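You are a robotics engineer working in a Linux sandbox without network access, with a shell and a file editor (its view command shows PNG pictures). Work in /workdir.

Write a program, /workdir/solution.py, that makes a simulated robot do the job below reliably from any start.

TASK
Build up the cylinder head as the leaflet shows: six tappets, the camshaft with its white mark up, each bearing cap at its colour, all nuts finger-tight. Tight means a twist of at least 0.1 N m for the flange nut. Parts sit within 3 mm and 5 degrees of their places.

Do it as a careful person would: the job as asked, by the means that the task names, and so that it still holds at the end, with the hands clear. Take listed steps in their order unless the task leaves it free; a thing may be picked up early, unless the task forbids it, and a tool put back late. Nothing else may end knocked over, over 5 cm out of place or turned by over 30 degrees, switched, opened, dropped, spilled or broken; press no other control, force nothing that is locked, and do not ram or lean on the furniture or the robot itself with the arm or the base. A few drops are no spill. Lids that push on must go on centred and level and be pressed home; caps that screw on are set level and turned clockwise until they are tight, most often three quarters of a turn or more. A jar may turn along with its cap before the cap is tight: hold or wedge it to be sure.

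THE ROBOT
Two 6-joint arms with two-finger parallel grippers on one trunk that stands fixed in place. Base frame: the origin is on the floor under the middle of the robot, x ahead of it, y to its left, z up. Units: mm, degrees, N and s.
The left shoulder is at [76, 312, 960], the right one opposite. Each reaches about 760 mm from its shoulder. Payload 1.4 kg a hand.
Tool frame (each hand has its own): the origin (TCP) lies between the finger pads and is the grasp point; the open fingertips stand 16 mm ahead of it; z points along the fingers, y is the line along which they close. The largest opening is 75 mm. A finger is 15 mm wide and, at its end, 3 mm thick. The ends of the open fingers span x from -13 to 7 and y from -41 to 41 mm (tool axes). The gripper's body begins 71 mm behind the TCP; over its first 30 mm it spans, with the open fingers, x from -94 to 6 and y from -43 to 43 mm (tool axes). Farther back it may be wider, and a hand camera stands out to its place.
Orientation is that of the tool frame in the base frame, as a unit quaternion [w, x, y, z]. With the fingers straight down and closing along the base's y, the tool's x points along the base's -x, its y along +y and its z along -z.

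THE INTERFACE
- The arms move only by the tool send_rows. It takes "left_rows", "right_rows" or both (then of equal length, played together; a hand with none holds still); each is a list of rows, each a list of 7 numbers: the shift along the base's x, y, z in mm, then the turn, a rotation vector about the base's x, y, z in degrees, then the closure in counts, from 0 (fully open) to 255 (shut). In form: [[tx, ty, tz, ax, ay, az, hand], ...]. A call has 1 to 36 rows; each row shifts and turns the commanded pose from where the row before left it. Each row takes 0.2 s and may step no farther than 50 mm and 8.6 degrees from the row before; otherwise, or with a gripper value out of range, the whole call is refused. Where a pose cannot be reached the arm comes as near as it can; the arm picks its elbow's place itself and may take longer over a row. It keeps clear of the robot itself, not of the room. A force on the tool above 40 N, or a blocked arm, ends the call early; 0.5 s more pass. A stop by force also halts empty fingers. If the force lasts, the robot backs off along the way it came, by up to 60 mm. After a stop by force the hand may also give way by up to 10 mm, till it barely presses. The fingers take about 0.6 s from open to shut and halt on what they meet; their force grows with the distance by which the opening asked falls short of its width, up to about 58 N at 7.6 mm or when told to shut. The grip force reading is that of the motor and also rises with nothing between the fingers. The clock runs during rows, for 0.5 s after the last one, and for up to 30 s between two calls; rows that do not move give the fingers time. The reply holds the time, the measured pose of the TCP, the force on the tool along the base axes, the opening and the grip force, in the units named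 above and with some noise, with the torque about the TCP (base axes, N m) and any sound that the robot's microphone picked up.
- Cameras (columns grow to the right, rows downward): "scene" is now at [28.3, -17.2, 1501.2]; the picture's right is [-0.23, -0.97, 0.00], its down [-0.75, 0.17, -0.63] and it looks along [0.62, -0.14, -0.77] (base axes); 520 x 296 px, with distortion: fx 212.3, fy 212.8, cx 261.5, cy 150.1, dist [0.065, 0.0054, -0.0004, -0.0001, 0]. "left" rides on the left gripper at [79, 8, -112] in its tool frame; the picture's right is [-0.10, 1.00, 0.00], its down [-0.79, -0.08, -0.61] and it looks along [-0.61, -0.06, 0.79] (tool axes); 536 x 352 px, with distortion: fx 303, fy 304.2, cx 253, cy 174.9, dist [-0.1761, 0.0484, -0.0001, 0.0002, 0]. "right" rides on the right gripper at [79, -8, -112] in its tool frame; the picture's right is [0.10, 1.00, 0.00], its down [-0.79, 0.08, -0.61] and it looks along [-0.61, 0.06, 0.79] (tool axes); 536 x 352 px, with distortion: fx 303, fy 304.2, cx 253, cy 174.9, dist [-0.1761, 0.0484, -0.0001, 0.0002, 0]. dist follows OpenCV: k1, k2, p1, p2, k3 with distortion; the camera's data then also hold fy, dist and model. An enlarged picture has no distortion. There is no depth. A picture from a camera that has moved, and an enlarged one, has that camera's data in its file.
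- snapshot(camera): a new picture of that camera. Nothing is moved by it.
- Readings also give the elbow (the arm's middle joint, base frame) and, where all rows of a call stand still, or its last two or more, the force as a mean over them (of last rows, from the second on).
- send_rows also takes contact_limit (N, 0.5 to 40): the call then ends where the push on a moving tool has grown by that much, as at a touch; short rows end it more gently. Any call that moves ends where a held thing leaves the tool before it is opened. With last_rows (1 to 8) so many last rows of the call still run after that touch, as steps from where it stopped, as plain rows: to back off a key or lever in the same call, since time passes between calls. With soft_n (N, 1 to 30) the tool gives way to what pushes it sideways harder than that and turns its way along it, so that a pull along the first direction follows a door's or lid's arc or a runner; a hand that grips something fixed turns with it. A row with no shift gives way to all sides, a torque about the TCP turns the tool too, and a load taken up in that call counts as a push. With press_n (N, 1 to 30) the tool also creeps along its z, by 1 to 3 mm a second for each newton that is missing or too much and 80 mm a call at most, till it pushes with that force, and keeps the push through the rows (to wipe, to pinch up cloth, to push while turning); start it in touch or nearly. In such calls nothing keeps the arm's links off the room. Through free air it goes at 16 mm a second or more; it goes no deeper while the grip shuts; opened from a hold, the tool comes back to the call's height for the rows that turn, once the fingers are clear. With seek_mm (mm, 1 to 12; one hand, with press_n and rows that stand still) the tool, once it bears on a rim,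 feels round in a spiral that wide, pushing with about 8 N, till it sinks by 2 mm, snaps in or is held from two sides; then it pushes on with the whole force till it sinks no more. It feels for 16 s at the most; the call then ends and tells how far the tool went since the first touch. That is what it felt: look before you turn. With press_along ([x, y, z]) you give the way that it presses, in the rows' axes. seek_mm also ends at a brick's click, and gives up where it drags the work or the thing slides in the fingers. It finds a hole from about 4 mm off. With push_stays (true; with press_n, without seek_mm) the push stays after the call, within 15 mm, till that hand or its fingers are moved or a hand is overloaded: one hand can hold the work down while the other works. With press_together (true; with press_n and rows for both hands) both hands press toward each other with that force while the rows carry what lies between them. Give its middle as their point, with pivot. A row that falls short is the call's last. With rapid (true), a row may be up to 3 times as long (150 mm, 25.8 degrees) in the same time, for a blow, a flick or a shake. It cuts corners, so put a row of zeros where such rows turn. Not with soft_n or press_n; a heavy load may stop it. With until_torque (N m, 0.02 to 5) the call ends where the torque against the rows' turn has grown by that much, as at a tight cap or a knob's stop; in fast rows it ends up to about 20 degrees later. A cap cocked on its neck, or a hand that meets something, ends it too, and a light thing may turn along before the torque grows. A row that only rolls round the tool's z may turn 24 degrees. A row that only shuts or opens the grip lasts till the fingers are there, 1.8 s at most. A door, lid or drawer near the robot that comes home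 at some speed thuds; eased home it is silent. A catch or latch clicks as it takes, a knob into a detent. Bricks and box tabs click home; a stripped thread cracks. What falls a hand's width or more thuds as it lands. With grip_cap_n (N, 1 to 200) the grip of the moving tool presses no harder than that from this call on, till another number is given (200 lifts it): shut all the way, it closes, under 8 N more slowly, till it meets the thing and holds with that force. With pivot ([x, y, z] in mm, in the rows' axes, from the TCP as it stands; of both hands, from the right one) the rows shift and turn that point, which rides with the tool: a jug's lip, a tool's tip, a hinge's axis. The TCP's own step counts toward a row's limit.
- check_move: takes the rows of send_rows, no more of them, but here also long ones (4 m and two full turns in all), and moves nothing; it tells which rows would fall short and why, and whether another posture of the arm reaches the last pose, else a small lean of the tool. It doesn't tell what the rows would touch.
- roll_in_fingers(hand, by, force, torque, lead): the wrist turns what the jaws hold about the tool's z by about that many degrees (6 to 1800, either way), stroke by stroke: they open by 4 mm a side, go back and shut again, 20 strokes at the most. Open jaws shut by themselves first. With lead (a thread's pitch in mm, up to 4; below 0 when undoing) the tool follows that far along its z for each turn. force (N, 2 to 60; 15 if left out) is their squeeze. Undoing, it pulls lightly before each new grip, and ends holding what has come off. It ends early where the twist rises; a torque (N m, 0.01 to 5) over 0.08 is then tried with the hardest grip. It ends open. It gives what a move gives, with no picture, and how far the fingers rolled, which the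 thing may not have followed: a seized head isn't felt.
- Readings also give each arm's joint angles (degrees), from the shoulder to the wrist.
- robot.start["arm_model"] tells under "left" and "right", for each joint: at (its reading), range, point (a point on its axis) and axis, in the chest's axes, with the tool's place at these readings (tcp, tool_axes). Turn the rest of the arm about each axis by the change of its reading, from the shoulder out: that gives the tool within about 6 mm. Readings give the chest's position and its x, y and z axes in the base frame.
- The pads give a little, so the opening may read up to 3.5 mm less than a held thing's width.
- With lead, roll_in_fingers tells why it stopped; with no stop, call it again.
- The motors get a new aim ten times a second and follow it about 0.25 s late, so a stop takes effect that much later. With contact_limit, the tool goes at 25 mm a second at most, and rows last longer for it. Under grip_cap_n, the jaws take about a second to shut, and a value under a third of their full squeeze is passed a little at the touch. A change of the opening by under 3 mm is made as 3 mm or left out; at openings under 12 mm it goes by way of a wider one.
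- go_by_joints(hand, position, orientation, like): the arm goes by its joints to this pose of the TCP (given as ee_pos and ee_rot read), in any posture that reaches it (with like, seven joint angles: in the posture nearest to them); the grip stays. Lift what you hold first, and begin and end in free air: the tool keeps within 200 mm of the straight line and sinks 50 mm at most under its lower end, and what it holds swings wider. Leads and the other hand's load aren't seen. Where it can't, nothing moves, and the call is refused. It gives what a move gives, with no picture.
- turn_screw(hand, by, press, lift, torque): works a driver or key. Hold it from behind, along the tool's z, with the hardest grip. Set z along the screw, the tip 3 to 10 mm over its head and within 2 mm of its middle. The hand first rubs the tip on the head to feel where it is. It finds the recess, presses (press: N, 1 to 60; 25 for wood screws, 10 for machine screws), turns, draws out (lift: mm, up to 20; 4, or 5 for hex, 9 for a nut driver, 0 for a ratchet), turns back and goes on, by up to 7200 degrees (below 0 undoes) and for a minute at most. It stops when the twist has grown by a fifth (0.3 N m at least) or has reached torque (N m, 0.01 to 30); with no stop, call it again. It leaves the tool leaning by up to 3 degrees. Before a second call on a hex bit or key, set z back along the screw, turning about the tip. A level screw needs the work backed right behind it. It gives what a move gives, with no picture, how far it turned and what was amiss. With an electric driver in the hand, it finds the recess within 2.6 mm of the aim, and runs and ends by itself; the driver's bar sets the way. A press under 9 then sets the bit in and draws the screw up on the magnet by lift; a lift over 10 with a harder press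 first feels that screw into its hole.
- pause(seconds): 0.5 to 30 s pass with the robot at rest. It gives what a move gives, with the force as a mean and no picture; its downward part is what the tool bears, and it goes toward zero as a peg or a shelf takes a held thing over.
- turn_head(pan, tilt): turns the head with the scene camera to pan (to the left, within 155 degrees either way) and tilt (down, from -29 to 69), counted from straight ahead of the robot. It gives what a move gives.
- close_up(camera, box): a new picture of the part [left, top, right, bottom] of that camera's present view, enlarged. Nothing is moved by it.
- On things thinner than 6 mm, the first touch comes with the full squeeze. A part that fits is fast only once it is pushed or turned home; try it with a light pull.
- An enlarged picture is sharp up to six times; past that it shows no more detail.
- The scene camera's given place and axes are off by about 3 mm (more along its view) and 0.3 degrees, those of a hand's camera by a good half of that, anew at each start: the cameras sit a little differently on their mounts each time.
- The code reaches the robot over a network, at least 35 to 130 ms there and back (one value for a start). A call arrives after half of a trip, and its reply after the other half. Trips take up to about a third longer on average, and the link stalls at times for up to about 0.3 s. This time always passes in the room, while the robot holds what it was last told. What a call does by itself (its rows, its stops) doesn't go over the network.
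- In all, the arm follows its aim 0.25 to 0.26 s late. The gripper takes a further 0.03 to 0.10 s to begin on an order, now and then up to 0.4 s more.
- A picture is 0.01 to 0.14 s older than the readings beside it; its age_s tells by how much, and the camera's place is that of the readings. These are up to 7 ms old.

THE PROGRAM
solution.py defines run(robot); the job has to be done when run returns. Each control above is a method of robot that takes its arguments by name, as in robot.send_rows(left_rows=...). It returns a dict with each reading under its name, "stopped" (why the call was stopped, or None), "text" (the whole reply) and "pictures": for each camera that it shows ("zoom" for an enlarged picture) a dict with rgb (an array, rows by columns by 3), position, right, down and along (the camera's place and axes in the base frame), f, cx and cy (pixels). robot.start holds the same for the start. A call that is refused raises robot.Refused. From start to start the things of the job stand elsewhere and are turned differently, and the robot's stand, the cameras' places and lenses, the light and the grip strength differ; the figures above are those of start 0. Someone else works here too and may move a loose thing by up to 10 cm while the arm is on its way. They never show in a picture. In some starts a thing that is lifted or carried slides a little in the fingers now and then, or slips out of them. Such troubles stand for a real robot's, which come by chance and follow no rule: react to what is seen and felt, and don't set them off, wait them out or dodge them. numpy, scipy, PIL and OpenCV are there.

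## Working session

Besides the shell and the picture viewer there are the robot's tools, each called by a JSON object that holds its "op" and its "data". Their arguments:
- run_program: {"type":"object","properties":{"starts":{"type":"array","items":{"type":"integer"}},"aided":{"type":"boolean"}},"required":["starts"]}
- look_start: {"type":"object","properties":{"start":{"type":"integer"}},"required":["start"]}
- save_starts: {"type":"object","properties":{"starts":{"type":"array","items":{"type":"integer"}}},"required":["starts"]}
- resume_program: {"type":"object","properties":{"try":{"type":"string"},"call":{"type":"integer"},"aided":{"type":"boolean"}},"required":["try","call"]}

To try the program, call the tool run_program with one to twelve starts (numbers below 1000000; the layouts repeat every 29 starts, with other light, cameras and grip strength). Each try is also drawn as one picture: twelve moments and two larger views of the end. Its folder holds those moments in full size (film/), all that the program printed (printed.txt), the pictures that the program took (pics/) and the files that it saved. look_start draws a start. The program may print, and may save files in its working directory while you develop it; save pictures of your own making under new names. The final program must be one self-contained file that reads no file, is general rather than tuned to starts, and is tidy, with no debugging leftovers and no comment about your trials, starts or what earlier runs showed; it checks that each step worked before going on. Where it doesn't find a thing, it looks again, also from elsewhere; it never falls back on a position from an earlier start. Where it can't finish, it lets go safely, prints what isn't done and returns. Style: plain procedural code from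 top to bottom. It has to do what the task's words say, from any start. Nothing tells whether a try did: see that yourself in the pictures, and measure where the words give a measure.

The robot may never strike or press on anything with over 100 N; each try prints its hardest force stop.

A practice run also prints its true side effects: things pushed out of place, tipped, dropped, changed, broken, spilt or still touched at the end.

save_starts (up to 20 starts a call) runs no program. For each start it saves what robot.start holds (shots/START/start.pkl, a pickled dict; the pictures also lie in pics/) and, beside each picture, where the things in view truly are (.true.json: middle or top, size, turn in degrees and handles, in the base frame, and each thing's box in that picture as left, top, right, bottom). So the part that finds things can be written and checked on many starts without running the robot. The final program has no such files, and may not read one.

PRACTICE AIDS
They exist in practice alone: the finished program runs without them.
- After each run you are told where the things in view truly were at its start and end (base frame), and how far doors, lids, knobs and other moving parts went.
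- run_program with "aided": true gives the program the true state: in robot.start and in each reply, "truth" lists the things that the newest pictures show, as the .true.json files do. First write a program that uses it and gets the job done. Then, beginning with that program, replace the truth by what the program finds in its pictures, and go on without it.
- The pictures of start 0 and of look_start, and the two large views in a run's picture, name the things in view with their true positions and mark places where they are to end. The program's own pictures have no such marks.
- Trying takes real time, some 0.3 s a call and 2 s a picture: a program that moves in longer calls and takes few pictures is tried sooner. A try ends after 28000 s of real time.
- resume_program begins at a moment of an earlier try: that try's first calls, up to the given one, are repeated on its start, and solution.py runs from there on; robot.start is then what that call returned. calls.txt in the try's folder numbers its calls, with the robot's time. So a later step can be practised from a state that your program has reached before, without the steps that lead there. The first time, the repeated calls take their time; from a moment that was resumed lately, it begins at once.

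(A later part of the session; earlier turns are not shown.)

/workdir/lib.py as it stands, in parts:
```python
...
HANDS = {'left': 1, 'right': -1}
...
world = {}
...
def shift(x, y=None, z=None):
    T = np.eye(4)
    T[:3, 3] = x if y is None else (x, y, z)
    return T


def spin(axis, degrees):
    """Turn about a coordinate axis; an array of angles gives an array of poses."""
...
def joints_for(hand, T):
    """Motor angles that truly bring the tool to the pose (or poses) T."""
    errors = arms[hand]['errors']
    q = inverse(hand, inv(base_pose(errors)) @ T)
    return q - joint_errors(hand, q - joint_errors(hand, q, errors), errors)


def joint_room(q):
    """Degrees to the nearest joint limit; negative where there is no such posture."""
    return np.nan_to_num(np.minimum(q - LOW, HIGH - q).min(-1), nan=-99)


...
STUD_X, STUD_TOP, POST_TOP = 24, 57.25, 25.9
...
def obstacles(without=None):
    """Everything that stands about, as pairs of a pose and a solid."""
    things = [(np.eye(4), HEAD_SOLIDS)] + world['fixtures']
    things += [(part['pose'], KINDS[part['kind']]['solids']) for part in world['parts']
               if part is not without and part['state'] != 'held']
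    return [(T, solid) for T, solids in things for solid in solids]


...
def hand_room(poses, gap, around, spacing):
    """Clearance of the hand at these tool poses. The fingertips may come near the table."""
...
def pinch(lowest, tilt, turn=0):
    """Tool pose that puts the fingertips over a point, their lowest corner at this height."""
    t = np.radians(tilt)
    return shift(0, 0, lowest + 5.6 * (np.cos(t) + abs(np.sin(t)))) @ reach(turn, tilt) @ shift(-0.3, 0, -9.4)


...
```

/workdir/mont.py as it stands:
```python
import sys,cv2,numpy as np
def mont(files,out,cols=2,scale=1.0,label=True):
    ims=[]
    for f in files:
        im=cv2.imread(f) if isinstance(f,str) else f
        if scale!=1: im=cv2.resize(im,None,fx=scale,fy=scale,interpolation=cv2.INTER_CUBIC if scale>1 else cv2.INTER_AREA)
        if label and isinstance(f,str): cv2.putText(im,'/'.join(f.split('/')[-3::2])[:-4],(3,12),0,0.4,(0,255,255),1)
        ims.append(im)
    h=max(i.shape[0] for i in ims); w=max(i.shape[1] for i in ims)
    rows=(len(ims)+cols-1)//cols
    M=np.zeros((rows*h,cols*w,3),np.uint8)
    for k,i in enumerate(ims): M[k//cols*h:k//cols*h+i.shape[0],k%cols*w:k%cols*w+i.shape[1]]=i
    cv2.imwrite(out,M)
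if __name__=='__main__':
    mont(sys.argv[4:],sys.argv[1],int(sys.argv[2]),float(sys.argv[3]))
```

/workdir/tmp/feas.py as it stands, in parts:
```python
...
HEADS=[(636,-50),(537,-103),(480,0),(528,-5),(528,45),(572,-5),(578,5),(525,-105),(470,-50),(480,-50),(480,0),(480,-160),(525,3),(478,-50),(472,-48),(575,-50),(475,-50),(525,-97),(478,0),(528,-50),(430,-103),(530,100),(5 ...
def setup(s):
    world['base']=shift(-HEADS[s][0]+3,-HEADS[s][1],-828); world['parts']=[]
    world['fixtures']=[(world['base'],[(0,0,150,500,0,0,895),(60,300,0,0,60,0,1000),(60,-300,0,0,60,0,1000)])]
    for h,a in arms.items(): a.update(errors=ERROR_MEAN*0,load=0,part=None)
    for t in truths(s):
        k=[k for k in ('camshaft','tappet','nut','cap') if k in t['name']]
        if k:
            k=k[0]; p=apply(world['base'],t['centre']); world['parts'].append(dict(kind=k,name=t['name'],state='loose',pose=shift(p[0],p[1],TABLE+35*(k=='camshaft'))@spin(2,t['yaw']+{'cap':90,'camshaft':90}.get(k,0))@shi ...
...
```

```bash
cd /workdir; cat runs/025_start3/say.txt | cut -c1-200; cut -c1-220 runs/025_start3/log.txt | grep -v '^\[' | grep send_rows | head; sed -n '43,66p' runs/025_start3/calls.txt | cut -c1-150
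```

```text
[3] look_at_load 0.14 [  37.73    0.07   -3.64  111.02 -104.8     0.45]
[3] look_at_work 0.57 [21.37 12.58 96.88  5.05 -7.73 -0.22] [37.73  0.07 -3.64]
[3]    miss [-21.37 -12.58 -70.88  -5.05   7.73   0.22]
[6] look_at_load 0.13 [  37.73    0.07   -3.64  111.02 -104.8     0.45]
[6] look_at_work 0.58 [18.69 12.49 66.48  4.37 -6.17  0.1 ] [37.73  0.07 -3.64]
[6]    miss [-18.69 -12.49 -40.48  -4.37   6.17  -0.1 ]
[7] nudge [ 0.    1.6   0.    5.04 -0.52  0.68] [18.27 12.73 57.95  4.69 -6.18 -0.24]
[8] nudge [ 0.    0.7   0.    5.33 -0.55  0.  ] [18.14 13.38 53.31  5.08 -6.4  -0.14]
[9] nudge [ 0.    0.28  0.    5.23  0.   -0.17] [20.31 14.9  57.2   5.89 -7.65  0.11]
[10] nudge [ 0.    0.45  0.    5.98  0.   -0.12] [21.53 15.62 59.89  6.34 -8.45  0.37]
[10] settle 31.37 [21.53 15.62 59.89  6.34 -8.45  0.37]
[12] look_at_load 0.12 [  37.73    0.07   -3.64  111.02 -104.8     0.45]
[12] look_at_work 0.58 [21.89 15.16 58.88  6.24 -8.38  0.36] [37.73  0.07 -3.64]
[12]    miss [-21.89 -15.16 -32.88  -6.24   8.38  -0.36]
[12] glide miss [-19.26 -13.01 -32.88  -4.12   5.79  -0.36]
[13] nudge [0.25 0.36 0.   6.97 0.   0.  ] [17.64 15.56 59.99  6.22 -8.42  0.63]
[14] nudge [ 0.    0.75  0.    5.9   0.21 -0.34] [18.8  14.5  56.32  5.96 -9.01  0.72]
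[15] nudge [0.   0.33 0.   5.9  0.   0.  ] [18.72 14.54 57.66  6.48 -9.65  0.72]
[16] nudge [ 0.    0.44  0.    5.98  0.   -0.31] [ 20.83  15.93  61.42   7.17 -10.86   1.05]
[16] settle 32.45 [ 20.83  15.93  61.42   7.17 -10.86   1.05]
[18] look_at_load 0.13 [  37.73    0.07   -3.64  111.02 -104.8     0.45]
[18] look_at_work 0.57 [ 21.72  14.61  61.19   7.14 -10.86   0.93] [37.73  0.07 -3.64]
[18]    miss [-21.72 -14.61 -35.19  -7.14  10.86  -0.93]
[18] glide miss [-19.06 -12.4  -35.19  -4.85   8.08  -0.92]
[19] nudge [0.9  0.65 0.   6.82 2.05 0.  ] [ 17.06  14.22  65.79   6.03 -12.38   0.55]
[20] nudge [0.   1.24 0.   5.7  0.   0.24] [ 19.69  16.82  65.23   6.86 -13.2    0.37]
[21] nudge [0.   0.82 0.   7.04 0.   0.  ] [ 16.38  14.06  58.64   6.33 -12.56   0.39]
[22] nudge [ 0.    0.53  0.    5.79  0.   -0.42] [ 21.58  18.1   67.95   7.65 -14.68   0.85]
[22] settle 36.83 [ 21.58  18.1   67.95   7.65 -14.68   0.85]
[24] look_at_load 0.13 [  37.73    0.07   -3.64  111.02 -104.8     0.45]
[24] look_at_work 0.57 [ 21.72  17.82  68.26   7.76 -14.69   0.84] [37.73  0.07 -3.64]
[24]    miss [-21.72 -17.82 -42.26  -7.76  14.69  -0.84]
[24] glide miss [-18.99 -15.47 -42.26  -4.96  11.4   -0.84]
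[24] SAVED camalign
[25] land [ 40.39  33.98  65.47  11.49 -19.2    0.73] [-0.18  0.2  -2.58  2.18  0.61 -0.97]
[27] look_at_load 0.11 [  37.73    0.07   -3.64  111.02 -104.8     0.45]
[27] look_at_work 0.6 [ 41.1   33.92  67.31  11.67 -19.4    0.6 ] [37.73  0.07 -3.64]
[27]    miss [-41.1  -33.92 -41.31 -11.67  19.4   -0.6 ]
[27] SAVED camland
1 send_rows {'right_rows': 9} t 62.0 ([540.4, 56.7, 950.3], [-4.0, -3.0, -0.2], [0.02, 0.0, 0.06], 0.0, 37.8) []
4 send_rows {'right_rows': 18} t 66.7 ([536.8, 58.6, 919.4], [-4.5, -4.7, -0.6], [0.01, -0.07, -0.02], 0.0, 38.1) []
7 send_rows {'right_rows': 17} t 71.1 ([537.6, 57.7, 911.7], [0.3, 0.5, -1.3], [-0.07, 0.0, 0.01], 0.0, 37.9) []
8 send_rows {'right_rows': 17} t 75.0 ([537.2, 58.7, 907.7], [3.5, 1.7, -0.9], [-0.03, -0.01, -0.02], 0.0, 37.3) []
9 send_rows {'right_rows': 17} t 79.0 ([539.1, 59.5, 912.7], [0.9, 0.5, -1.6], [0.03, 0.01, 0.0], 0.0, 37.3) []
10 send_rows {'right_rows': 17} t 83.0 ([539.8, 60.1, 916.0], [4.3, 4.0, -0.2], [0.01, 0.03, -0.02], 0.0, 37.8) []
13 send_rows {'right_rows': 19} t 87.9 ([535.5, 60.2, 916.9], [2.6, 2.2, -0.7], [0.03, 0.01, -0.02], 0.0, 38.4) []
14 send_rows {'right_rows': 17} t 91.9 ([536.8, 58.8, 913.0], [5.4, 3.0, -0.6], [-0.06, 0.01, -0.01], 0.0, 37.5) []
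15 send_rows {'right_rows': 7} t 93.8 ([537.2, 57.7, 914.8], [1.9, 2.2, -0.6], [-0.03, 0.07, -0.01], 0.0, 38.1) []
16 send_rows {'right_rows': 19} t 98.2 ([537.8, 59.8, 919.2], [3.0, 2.8, -0.6], [-0.02, 0.03, 0.03], 0.0, 37.5) []
43 40.5 s close_up
44 40.5 s close_up
45 40.6 s close_up
46 42.3 s send_rows
47 42.4 s close_up
48 42.4 s close_up
49 46.5 s send_rows
50 48.2 s send_rows
51 49.9 s send_rows
52 51.0 s pause
53 51.0 s close_up
54 51.1 s close_up
55 52.7 s send_rows
56 53.8 s pause
57 55.9 s send_rows
58 58.2 s send_rows
59 59.3 s pause
60 59.3 s close_up
61 59.4 s close_up
62 59.6 s close_up
63 59.6 s close_up
64 62.0 s send_rows
65 62.1 s close_up
66 62.2 s close_up
```

View /workdir/runs/025_start3/film.png

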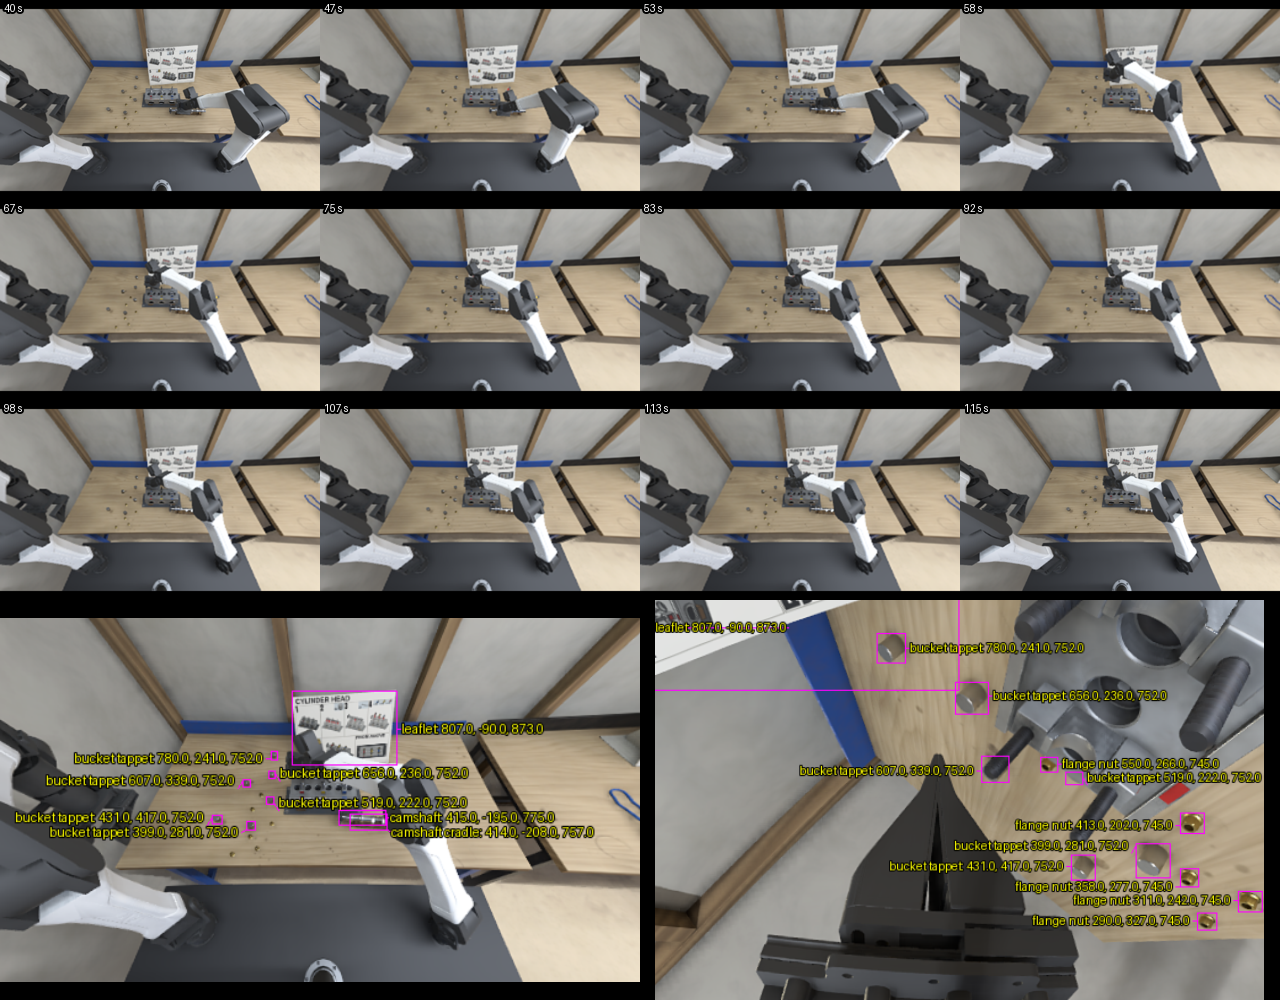

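```bash
cd /workdir; sed -n '40,64p' runs/024_start3/calls.txt | cut -c1-100 | paste - - - - -; sed -n '1,46p' runs/023_start3/calls.txt | cut -c1-100 | paste - - - - - - | tail -3;  sed -n '1,46p' runs/025_start3/calls.txt | cut -c1-100 | paste - - - - - - | tail -3; ls runs/025_start3 runs/025_start3/film; grep -v '^\[' runs/024_start3/log.txt | cut -c1-200 | head -9
```

```text
40 38.0 s send_rows	41 40.4 s send_rows	42 40.4 s close_up	43 40.5 s close_up	44 40.5 s close_up
45 40.6 s close_up	46 42.3 s send_rows	47 42.4 s close_up	48 42.4 s close_up	49 46.5 s send_rows
50 48.2 s send_rows	51 50.5 s send_rows	52 51.6 s pause	53 51.6 s close_up	54 51.7 s close_up
55 53.3 s send_rows	56 54.4 s pause	57 56.5 s send_rows	58 58.8 s send_rows	59 59.9 s pause
60 59.9 s close_up	61 60.0 s close_up	62 60.2 s close_up	63 60.2 s close_up	
31 29.3 s send_rows	32 29.4 s close_up	33 29.4 s close_up	34 31.0 s send_rows	35 36.7 s send_rows	36 36.8 s close_up
37 36.8 s close_up	38 36.9 s close_up	39 36.9 s close_up	40 38.0 s send_rows	41 40.4 s send_rows	42 40.4 s close_up
43 40.5 s close_up					
31 29.3 s send_rows	32 29.4 s close_up	33 29.4 s close_up	34 31.0 s send_rows	35 36.7 s send_rows	36 36.8 s close_up
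37 36.8 s close_up	38 36.9 s close_up	39 36.9 s close_up	40 38.0 s send_rows	41 40.4 s send_rows	42 40.4 s close_up
43 40.5 s close_up	44 40.5 s close_up	45 40.6 s close_up	46 42.3 s send_rows		
runs/025_start3:
calls.txt
film
film.png
log.txt
my
pics
printed.txt
say.txt
solution.py

runs/025_start3/film:
00_40s.png
01_47s.png
02_53s.png
03_58s.png
04_67s.png
05_75s.png
06_83s.png
07_92s.png
08_98s.png
09_107s.png
10_113s.png
11_115s.png
1 close_up {'camera': 'right', 'box': [0, 0, 536, 352]} t None 
2 close_up {'camera': 'right', 'box': [134, 8, 391, 177]} t None 
3 send_rows {'right_rows': 5} t 42.3 ([401.9, -162.7, 792.0], [-0.2, 0.6, 2.4], [0.04, 0.09, 0.0], 50.0, 0.0) []
4 close_up {'camera': 'right', 'box': [0, 0, 536, 352]} t None 
5 close_up {'camera': 'right', 'box': [104, 45, 387, 231]} t None 
6 send_rows {'right_rows': 17} t 46.5 ([402.9, -163.5, 793.0], [0.1, -1.0, -0.2], [0.0, -0.04, -0.01], 50.0, 0.1) []
7 send_rows {'right_rows': 1, 'grip_cap_n': 200} t 48.2 ([403.3, -163.7, 793.2], [0.7, 0.8, 0.9], [-0.02, -0.02, 0.01], 21.9, 53.1) []
8 send_rows {'right_rows': 9} t 50.5 ([404.4, -164.1, 833.8], [0.5, 0.9, -10.5], [0.11, -0.06, 0.0], 21.9, 53.5) []
9 pause {'seconds': 0.5} t 51.6 []
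```

```bash
cd /workdir
cat exp_g.py exp_j.py exp_k.py | cut -c1-240; cat runs/019_start2/say.txt | cut -c1-150 | tail -22
```

```text
def run(robot):
    begin(robot); h = 'left'; arm = arms[h]; aided_parts(); calibrate(h)
    left = [p for p in world['parts'] if p['kind'] == 'tappet']
    for y, az, tilt, lean, lowest, sink, off in ((100, -90, 45, 0, 13, 7, 0), (60, -90, 10, 0, 13, 7, 0), (20, -40, 30, -4, 16, 4, 0), (-20, -40, 30, -4, 16, 4, 0), (-60, -40, 30, -4, 16, 4, 1), (-100, -40, 38, 0, 18, -3, 0)):
        grip = pinch(lowest, tilt); turns = spin(2, np.arange(0, 360, 10.))
        costs = [pose_costs(h, p['pose'] @ turns @ grip, 48, obstacles(p), 6, 25) for p in left]
        k = int(np.argmin([c.min() for c in costs])); part = left.pop(k); part['pose'] = part['pose'] @ turns[costs[k].argmin()]
        if lean: lean = max((-4, 4), key=lambda l: hand_room((shift(0, y, -sink) @ spin(2, az) @ spin(0, l) @ grip)[None], 26, obstacles(part), 2)[0])
        goal = shift(0, y + off, 0) @ spin(2, az) @ spin(0, lean)
        say('=== bore', y, 'lean', lean, 'pick cost', costs[k].min(), 'room', hand_room((shift(0, 0, -sink) @ goal @ grip)[None], 26, obstacles(part), 2))
        pick(h, part, grip)
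        travel(h, joints_for(h, shift(0, 0, 45) @ goal @ inv(arm['held']))); look_at_work(h, (0, y, 25), True)
        line(h, shift(0, 0, 14) @ goal @ inv(arm['held']), 8); look_at_work(h, (0, y, 12), True)
        for attempt in range(3):
            line(h, shift(0, 0, 6) @ goal @ inv(arm['held']), 5, free=False)
            align(h, goal, 5)
            if sink < 0: break
            land(h, -sink); look_at_work(h, (0, y, 8))
            if held_pose(h)[2, 3] > -sink + 1.5:
                work_in(h, shift(0, 0, -sink) @ goal @ inv(arm['held']), 1.5, 1.5); look_at_work(h, (0, y, 8))
            if held_pose(h)[2, 3] < -2: break
        let_go(h); take(h, (0, y, 8), 100); part['state'] = 'fitted'; part['pose'] = shift(0, y, -22)
        line(h, shift(0, 0, 45) @ tool_pose(h), 8, free=False); take(h, (0, y, 0), 100)
    take('scene', (0, 0, 0), 300)
def probe(h):
    r = world['robot']
    for y, z, az, tilt in ((190, 760, 0, 0), (190, 760, 40, 15), (190, 760, 0, 15), (190, 760, -90, 15), (190, 760, 0, 30), (190, 760, -45, 30), (190, 800, 0, 30), (350, 760, 0, 15), (350, 760, 0, 0), (350, 760, 0, -15), (190, 760, 0, 45)):
        A = forward(h, arms[h]['aim']); B = shift(400, y, z) @ reach(az, tilt)
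        rep = r.check_move(**{h + '_rows': [[*map(float, step_between(A, B)), 100]] + [[-6, 0, 0, 0, 0, 0, 100]] * 35})
        say('probe', y, z, az, tilt, rep['text'][:230])
def run(robot):
    load(robot, 'cap'); h = 'left'; arm = arms[h]; probe(h)
    part = [p for p in world['parts'] if 'nut' in p['name']][4]
    grip = pinch(4, 15); part['pose'] = shift(part['pose'][:3, 3]) @ spin(2, -20); tool = part['pose'] @ grip
    travel(h, joints_for(h, shift(0, 0, 30) @ tool), 34); look_at(h, part, 12)
    part['pose'] = part['pose'] @ spin(2, wrap(-20 - heading(part['pose']) + 30, 60) * 0)
    turn = min(range(30, 390, 60), key=lambda a: abs(wrap(heading(part['pose']) + a + 20))); grip = spin(2, turn) @ grip
    pick(h, part, grip); save('nutheld')
    goal = shift(-24, 0, STUD_TOP) @ spin(2, 0 - turn)
    at = goal[:3, 3]
    travel(h, joints_for(h, shift(0, 0, 35) @ goal @ inv(arm['held']))); look_at_work(h, at + (0, 0, 10), True)
    line(h, shift(0, 0, 7) @ goal @ inv(arm['held']), 5); look_at_work(h, at, True); align(h, goal, 5); save('nuthover')
    land(h, STUD_TOP - 6); look_at_work(h, at)
    work_in(h, shift(0, 0, -6) @ goal @ inv(arm['held']), 0.5, (0.8, 1.3)); look_at_work(h, at); save('nuton')
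    z = held_pose(h)[2, 3]
    for a in (-30, -60, -90):
        T = shift(-24, 0, z - 1) @ spin(2, a - turn) @ inv(arm['held'])
        follow(h, [joints_for(h, shift(-24, 0, z - 1) @ spin(2, b - turn) @ inv(arm['held'])) for b in np.linspace(a + 30, a, 5)[1:]], free=False, push=lead_for(h, arm['q'], (0, 0, -2), (0, 0, 10)))
        look_at_work(h, at); say('lag', arm['aim'] - arm['q'])
    save('nutturned'); take('scene', at, 200)
def run(robot):
    load(robot, 'nutturned'); h = 'left'; arm = arms[h]; part = arm['part']; z = 45.2
    hold(h, None); note(robot.start); go_by_joints(h, arm['q']); arm['asked'] = 28
    grip = pinch(4, 15); part['state'] = 'loose'
    at = lambda a, z: joints_for(h, shift(-24, 0, z) @ spin(2, a) @ grip)
    follow(h, [at(-90, z + 20), at(-90, z + 10), at(-90, z)])
    def look():
        v = take(h, (-24, 0, z + 5), 90); blot(v, apply(shift(-24, 0, z), hulls('nut', 1)[0])); s = sight_head(h, [v]); v['barred'][:] = 0
        T, _, sup = find([v], nut_model, shift(-24, 0, z), spread(.3, .3, 2, .5, .5, 20), 3, [spin(2, a) for a in (0, 20, 40)])
        say('nut', round(sup, 2), six(T), 'tool', six(tool_pose(h) @ inv(grip))); return T[2, 3]
    for k in range(7):
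        send(h, [(resting(h, arm['q']), 28)] * 2)
        follow(h, [at(a, z) for a in np.linspace(-90, 30, 17)[1:]], 28); z = look()
        gap = set_fingers(h, 0, 40); step = 120 if z > 44.7 else 10
        for a in range(30, -90, -step):
            follow(h, [at(b, z) for b in np.linspace(a, a - step, 17 if step > 10 else 3)[1:]], free=False)
            r = world['robot'].last; yaw = heading(tool_pose(h) @ inv(grip))
            say('turned', a - step, round(yaw, 1), gap, arm['gap'], 'lag', (arm['aim'] - arm['q'])[3:], r['left_torque'])
            if yaw - (a - step) > 3: break
        if yaw - (a - step) > 3: break
    save('tight')
    send(h, [(resting(h, arm['q']), 28)] * 3); look(); line(h, shift(0, 0, 40) @ tool_pose(h))
[25] look_at_load 0.38 [   9.03    1.43   25.38   -0.79 -152.53    2.75]
[25] pick [   9.03    1.43   25.38   -0.79 -152.53    2.75]
[25] SAVED capheld
[29] look_at_load 0.44 [   9.9     0.48   24.12    0.3  -152.1     1.07]
[29] look_at_work 0.68 [-3.72  2.47 88.46 -0.89  1.02 -0.14] [ 9.9   0.48 24.12]
[32] look_at_load 0.48 [  10.79    0.4    23.11    0.38 -151.94    0.85]
[32] look_at_work 0.69 [-1.55 -1.21 61.89 -0.44  0.71  0.16] [10.79  0.4  23.11]
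[33] nudge [ 0.    0.    0.   -0.59  0.    0.  ] [ 0.84  0.75 62.26 -0.04  0.22  0.17]
[33] settle 0.82 [ 0.84  0.75 62.26 -0.04  0.22  0.17]
[34] look_at_load 0.48 [  11.05    0.49   22.53    0.39 -151.46    1.16]
[34] look_at_work 0.58 [ 0.43  0.81 62.75  0.18  0.67  0.21] [11.05  0.49 22.53]
[35] land [-0.36  0.15 55.28 -0.37  1.36  0.2 ] [-0.07  1.5  -0.35  0.01  0.15  0.08]
[36] look_at_load 0.48 [  11.11    0.46   22.45    0.45 -151.44    1.07]
[36] look_at_work 0.7 [-0.12  0.11 55.74 -0.39  1.3   0.12] [11.11  0.46 22.45]
[37] work_in [-0.08  0.22 41.06 -0.29  1.12  0.11] [ 0.13 -0.28  0.33  0.08  0.61  0.18]
[38] look_at_load 0.46 [  10.94    0.39   22.71    0.32 -151.5     0.59]
[38] look_at_work 0.78 [ 0.32 -0.15 40.85 -0.67  1.06  0.07] [10.94  0.39 22.71]
[40] look_at_load 0.4 [  10.63    0.47   23.13    0.32 -151.63    0.57]
[40] look_at_work 0.62 [ 0.54  0.3  32.15 -0.16  0.31 -0.26] [10.63  0.47 23.13]
[48] sight 0.59 [ 6.14 -2.04 12.8  -1.71 -1.04  0.76]
[50] sight 0.59 [0.1  1.57 0.91 0.39 0.13 0.32]
[51] SAVED cap
```

```bash
cd /workdir; python3 - <<'E'
import cv2,glob
from mont import mont
fs=sorted(glob.glob('runs/005_start3/pics/00[5-8]*.png'))+sorted(glob.glob('runs/005_start8/pics/00[56]*.png'))
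print(fs)
mont([cv2.imread(f) for f in fs],'tmp/a.png',2)
E
ls runs/00[0-4]*/pics | head -40
```

```text
['runs/005_start3/pics/005_zoom.png', 'runs/005_start3/pics/006_zoom.png', 'runs/005_start3/pics/007_zoom.png', 'runs/005_start3/pics/008_zoom.png', 'runs/005_start8/pics/005_zoom.png', 'runs/005_start8/pics/006_zoom.png']
runs/002_start1/pics:
000_left.json
000_left.png
000_right.json
000_right.png
000_scene.json
000_scene.png

runs/004_start0/pics:
000_left.json
000_left.png
000_right.json
000_right.png
000_scene.json
000_scene.png
002_scene.json
002_scene.png
003_zoom.json
003_zoom.png
004_zoom.json
004_zoom.png
005_zoom.json
005_zoom.png
006_zoom.json
006_zoom.png
007_zoom.json
007_zoom.png
008_zoom.json
008_zoom.png
009_zoom.json
009_zoom.png
010_zoom.json
010_zoom.png
```

View /workdir/tmp/a.png

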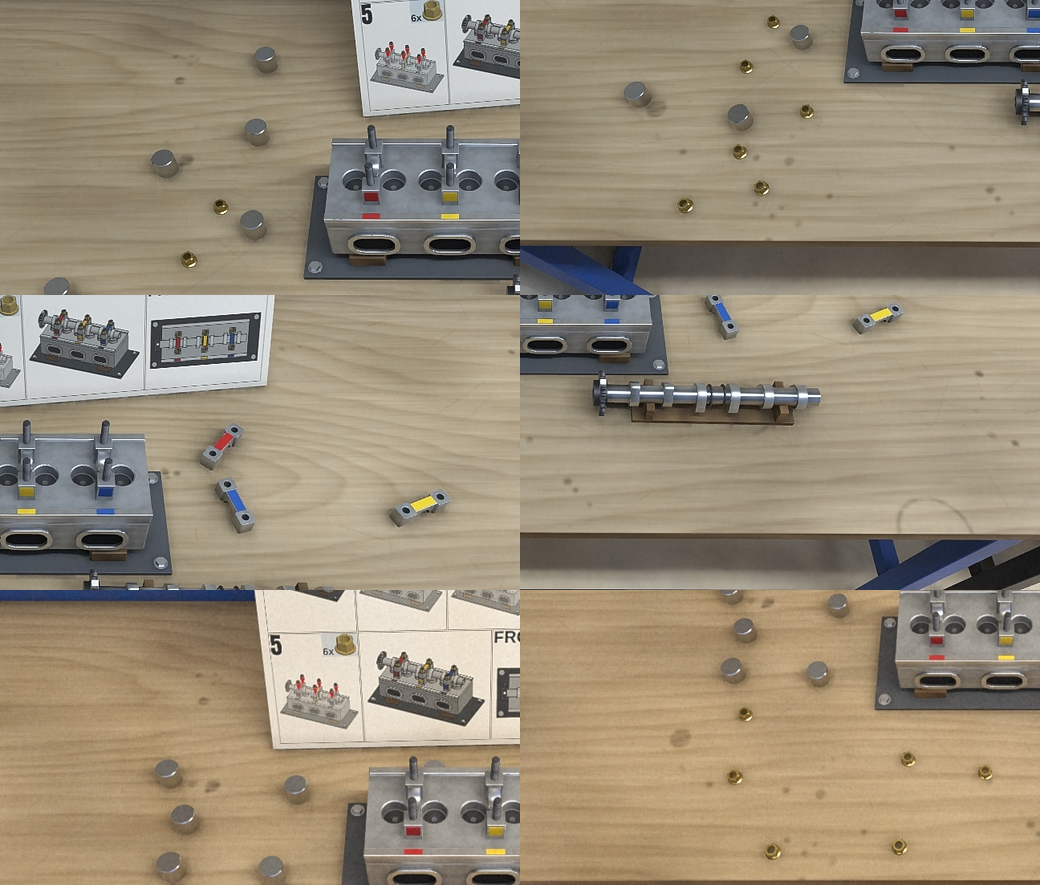

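```bash
cd /workdir; cat > tmp/nutfeas.py <<'E'
from tmp.feas import *
for s in (20,2,11,3,21,7,5,0):
    setup(s)
    world['fixtures']=[(world['base'],[(0,0,172,500,0,0,860),(60,300,0,0,60,0,1000),(60,-300,0,0,60,0,1000)]),(np.eye(4),[(200,0,25,200,0,-88,200),(160,0,30,200,0,-88,0)])]
    world['parts']=[dict(kind='camshaft',state='fitted',pose=shift(0,0,26))]+[dict(kind='cap',state='fitted',pose=shift(0,y,26)) for y in (80,0,-80)]
    print('start',s,HEADS[s]); t0=time.time()
    az=np.arange(-170,171,5.)
    for h in HANDS:
        out=[]
        for y in (80,0,-80):
          for x in (-24,24):
            best=[]
            around=[(T,so) for T,so in obstacles() if not (so[6]==STUD_TOP and so[0]==x and so[1]==y)]
            for tilt in (-10,0,10,20,30,38,45,50,55):
                P=shift(x,y,44.5)@spin(2,az)@pinch(4,tilt)
                jr=np.minimum(joint_room(joints_for(h,P)),joint_room(joints_for(h,shift(0,0,12)@P)))
                ok=jr>5
                if ok.any(): ok[ok]=hand_room(P[ok],28,around,3)>2
                runs=[list(g) for k,g in itertools.groupby(range(len(az)),key=lambda i:ok[i]) if k]
                if runs: r=max(runs,key=len); best.append((min(az[r[-1]]-az[r[0]],130)-abs(tilt-10)*.7,tilt,az[r[0]],az[r[-1]]))
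            out.append('t%3d %4d..%4d'%max(best)[1:] if best else ' '*15)
        print(' ',h[0],' | '.join(out))
print(time.time()-t0)
E
./py tmp/nutfeas.py; ./py tmp/feas.py
```

```text
start 20 (430, -103)
  l t 10 -140.. -65 | t 20 -110.. -35 | t 30 -115..  15 | t 45 -105..  15 | t 45 -105..  -5 | t 45  -90.. -15
  r t 20   60.. 145 | t 20   35.. 120 | t 10  -80.. 140 | t 10  -85.. 140 | t 10  -95.. 130 | t 10  -95.. 130
start 2 (480, 0)
  l t 10 -140.. -65 | t 20 -105.. -35 | t 20 -115..  40 | t 30  -95..  30 | t 45 -110..  20 | t 45  -95..  15
  r t 45   45.. 110 | t 45   45..  95 | t 20  -40.. 115 | t 30  -30..  95 | t 10  -80.. 140 | t 20  -50.. 105
start 11 (480, -160)
  l t 55 -115.. -40 | t 45  -95.. -45 | t 45  -95..  -5 | t 45  -75.. -20 | t 55  -75.. -25 | t 55  -55.. -45
  r t 10   65.. 140 | t 20   35.. 105 | t 10  -90.. 130 | t 10  -95.. 130 | t 10 -105.. 120 | t 10 -105.. 120
start 3 (528, -5)
  l t 20  -35..  35 | t 30  -85.. -40 | t 38 -100..  30 | t 45  -90..  25 | t 45  -95..  10 | t 45  -75..   0
  r t 45   45..  95 | t 55  -15..  25 | t 30  -30..  95 | t 55  -30..  95 | t 10  -40..  90 | t 30  -40..  85
start 21 (530, 100)
  l t 20  -35..  35 | t 20  -85.. -35 | t 10 -100..  55 | t 30  -85..  40 | t 30 -100..  35 | t 45  -90..  30
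  r t 55   40..  75 | t 55   50..  55 | t 55  -15.. 100 | t 55   -5..  85 | t 45  -30.. 100 | t 55  -25..  95
start 7 (525, -105)
  l t 45 -105.. -45 | t 50  -25..  25 | t 45  -90..   5 | t 45  -70.. -10 | t 55  -75.. -10 | t 55  -55.. -25
  r t 20  -25..  35 | t 38   40..  85 | t 10  -65.. 115 | t 30  -45..  90 | t 10  -95.. 125 | t 20  -60..  85
start 5 (572, -5)
  l t 30  -30..  30 | t 50  -25..  25 | t 45  -90..  25 | t 45  -70..  10 | t 55  -75..  10 | t 55  -55..   0
  r t 45   45..  80 | t 55   -5..  25 | t 55  -35..  95 | t 55  -25..  80 | t 30  -40..  90 | t 55  -40..  85
start 0 (636, -50)
  l t 50  -20..  20 | t 55  -25..  15 | t 55  -70..   5 | t 55  -45.. -15 | t 55  -45.. -35 |                
  r t 55   40..  75 | t 55    5..  25 | t 55  -30..  80 | t 55  -20..  65 | t 55  -45..  80 | t 55  -35..  65
0.5664064884185791
start 2 (480, 0)
  l  6.2 az -90 t 45 s 7 |  6.4 az -90 t 10 s 7 |  6.3 az -90 t 45 s 7 | 19.6 az -69 t 20 s 1 | 11.7 az  70 t-10 s 7 | 22.1 az -40 t 45 s 1
  r 22.1 az  40 t 45 s 1 | 11.7 az -69 t-10 s 7 | 19.6 az  70 t 20 s 1 |  6.3 az  90 t 45 s 7 |  6.4 az  90 t 10 s 7 |  6.2 az  90 t 45 s 7
start 3 (528, -5)
  l  6.3 az -90 t 45 s 7 | 13.5 az -90 t 10 s 7 |  6.4 az -90 t 45 s 7 | 22.1 az -40 t 45 s 1 | 21.2 az -40 t 45 s 1 | 22.4 az -40 t 45 s 1
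  r 22.3 az  40 t 45 s 1 | 21.1 az  40 t 45 s 1 | 22.1 az  40 t 45 s 1 |  6.4 az  90 t 45 s 7 | 11.5 az  90 t 10 s 7 |  6.3 az  90 t 45 s 7
start 5 (572, -5)
  l  6.8 az -90 t 55 s 7 | 22.1 az -40 t 45 s 1 | 12.0 az -90 t 50 s 4 | 22.2 az -40 t 45 s 1 | 21.5 az -40 t 45 s 1 | 23.1 az -40 t 50 s 1
  r 22.8 az  40 t 45 s 1 | 21.4 az  40 t 45 s 1 | 22.2 az  40 t 45 s 1 | 10.8 az  90 t 45 s 7 | 22.1 az  40 t 45 s 1 |  6.8 az  90 t 55 s 7
start 0 (636, -50)
  l 13.0 az -69 t 55 s 7 | 22.8 az -40 t 45 s 1 | 23.5 az -40 t 50 s 1 | 23.8 az -40 t 55 s 1 |                      |                     
  r 23.6 az  40 t 55 s 1 | 23.0 az  40 t 45 s 1 | 22.6 az  40 t 45 s 1 | 19.1 az  70 t 50 s 4 | 22.3 az  40 t 45 s 1 | 12.7 az  70 t 55 s 7
start 11 (480, -160)
  l  6.1 az -90 t 45 s 7 | 22.1 az -40 t 45 s 1 |  7.0 az -90 t 45 s 7 | 22.7 az -40 t 45 s 1 | 23.5 az -40 t 50 s 1 | 33.3 az -50 t 55 s 1
  r  6.4 az  90 t 10 s 7 |  8.1 az -90 t  0 s 7 |  4.7 az  90 t  0 s 7 |  5.1 az -90 t  0 s 7 |  4.3 az  90 t  0 s 7 |  4.2 az -90 t  0 s 7
start 21 (530, 100)
  l  4.8 az  90 t  0 s 7 |  6.8 az -90 t  0 s 7 |  6.2 az  90 t  0 s 7 | 11.1 az -90 t 10 s 7 | 12.0 az  70 t-10 s 7 | 22.0 az -40 t 45 s 1
  r 24.0 az  40 t 55 s 1 | 22.5 az  40 t 45 s 1 | 22.5 az  40 t 45 s 1 |  8.3 az  90 t 45 s 7 | 22.1 az  40 t 45 s 1 |  6.3 az  90 t 45 s 7
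6.928766489028931 1534 220 466
```

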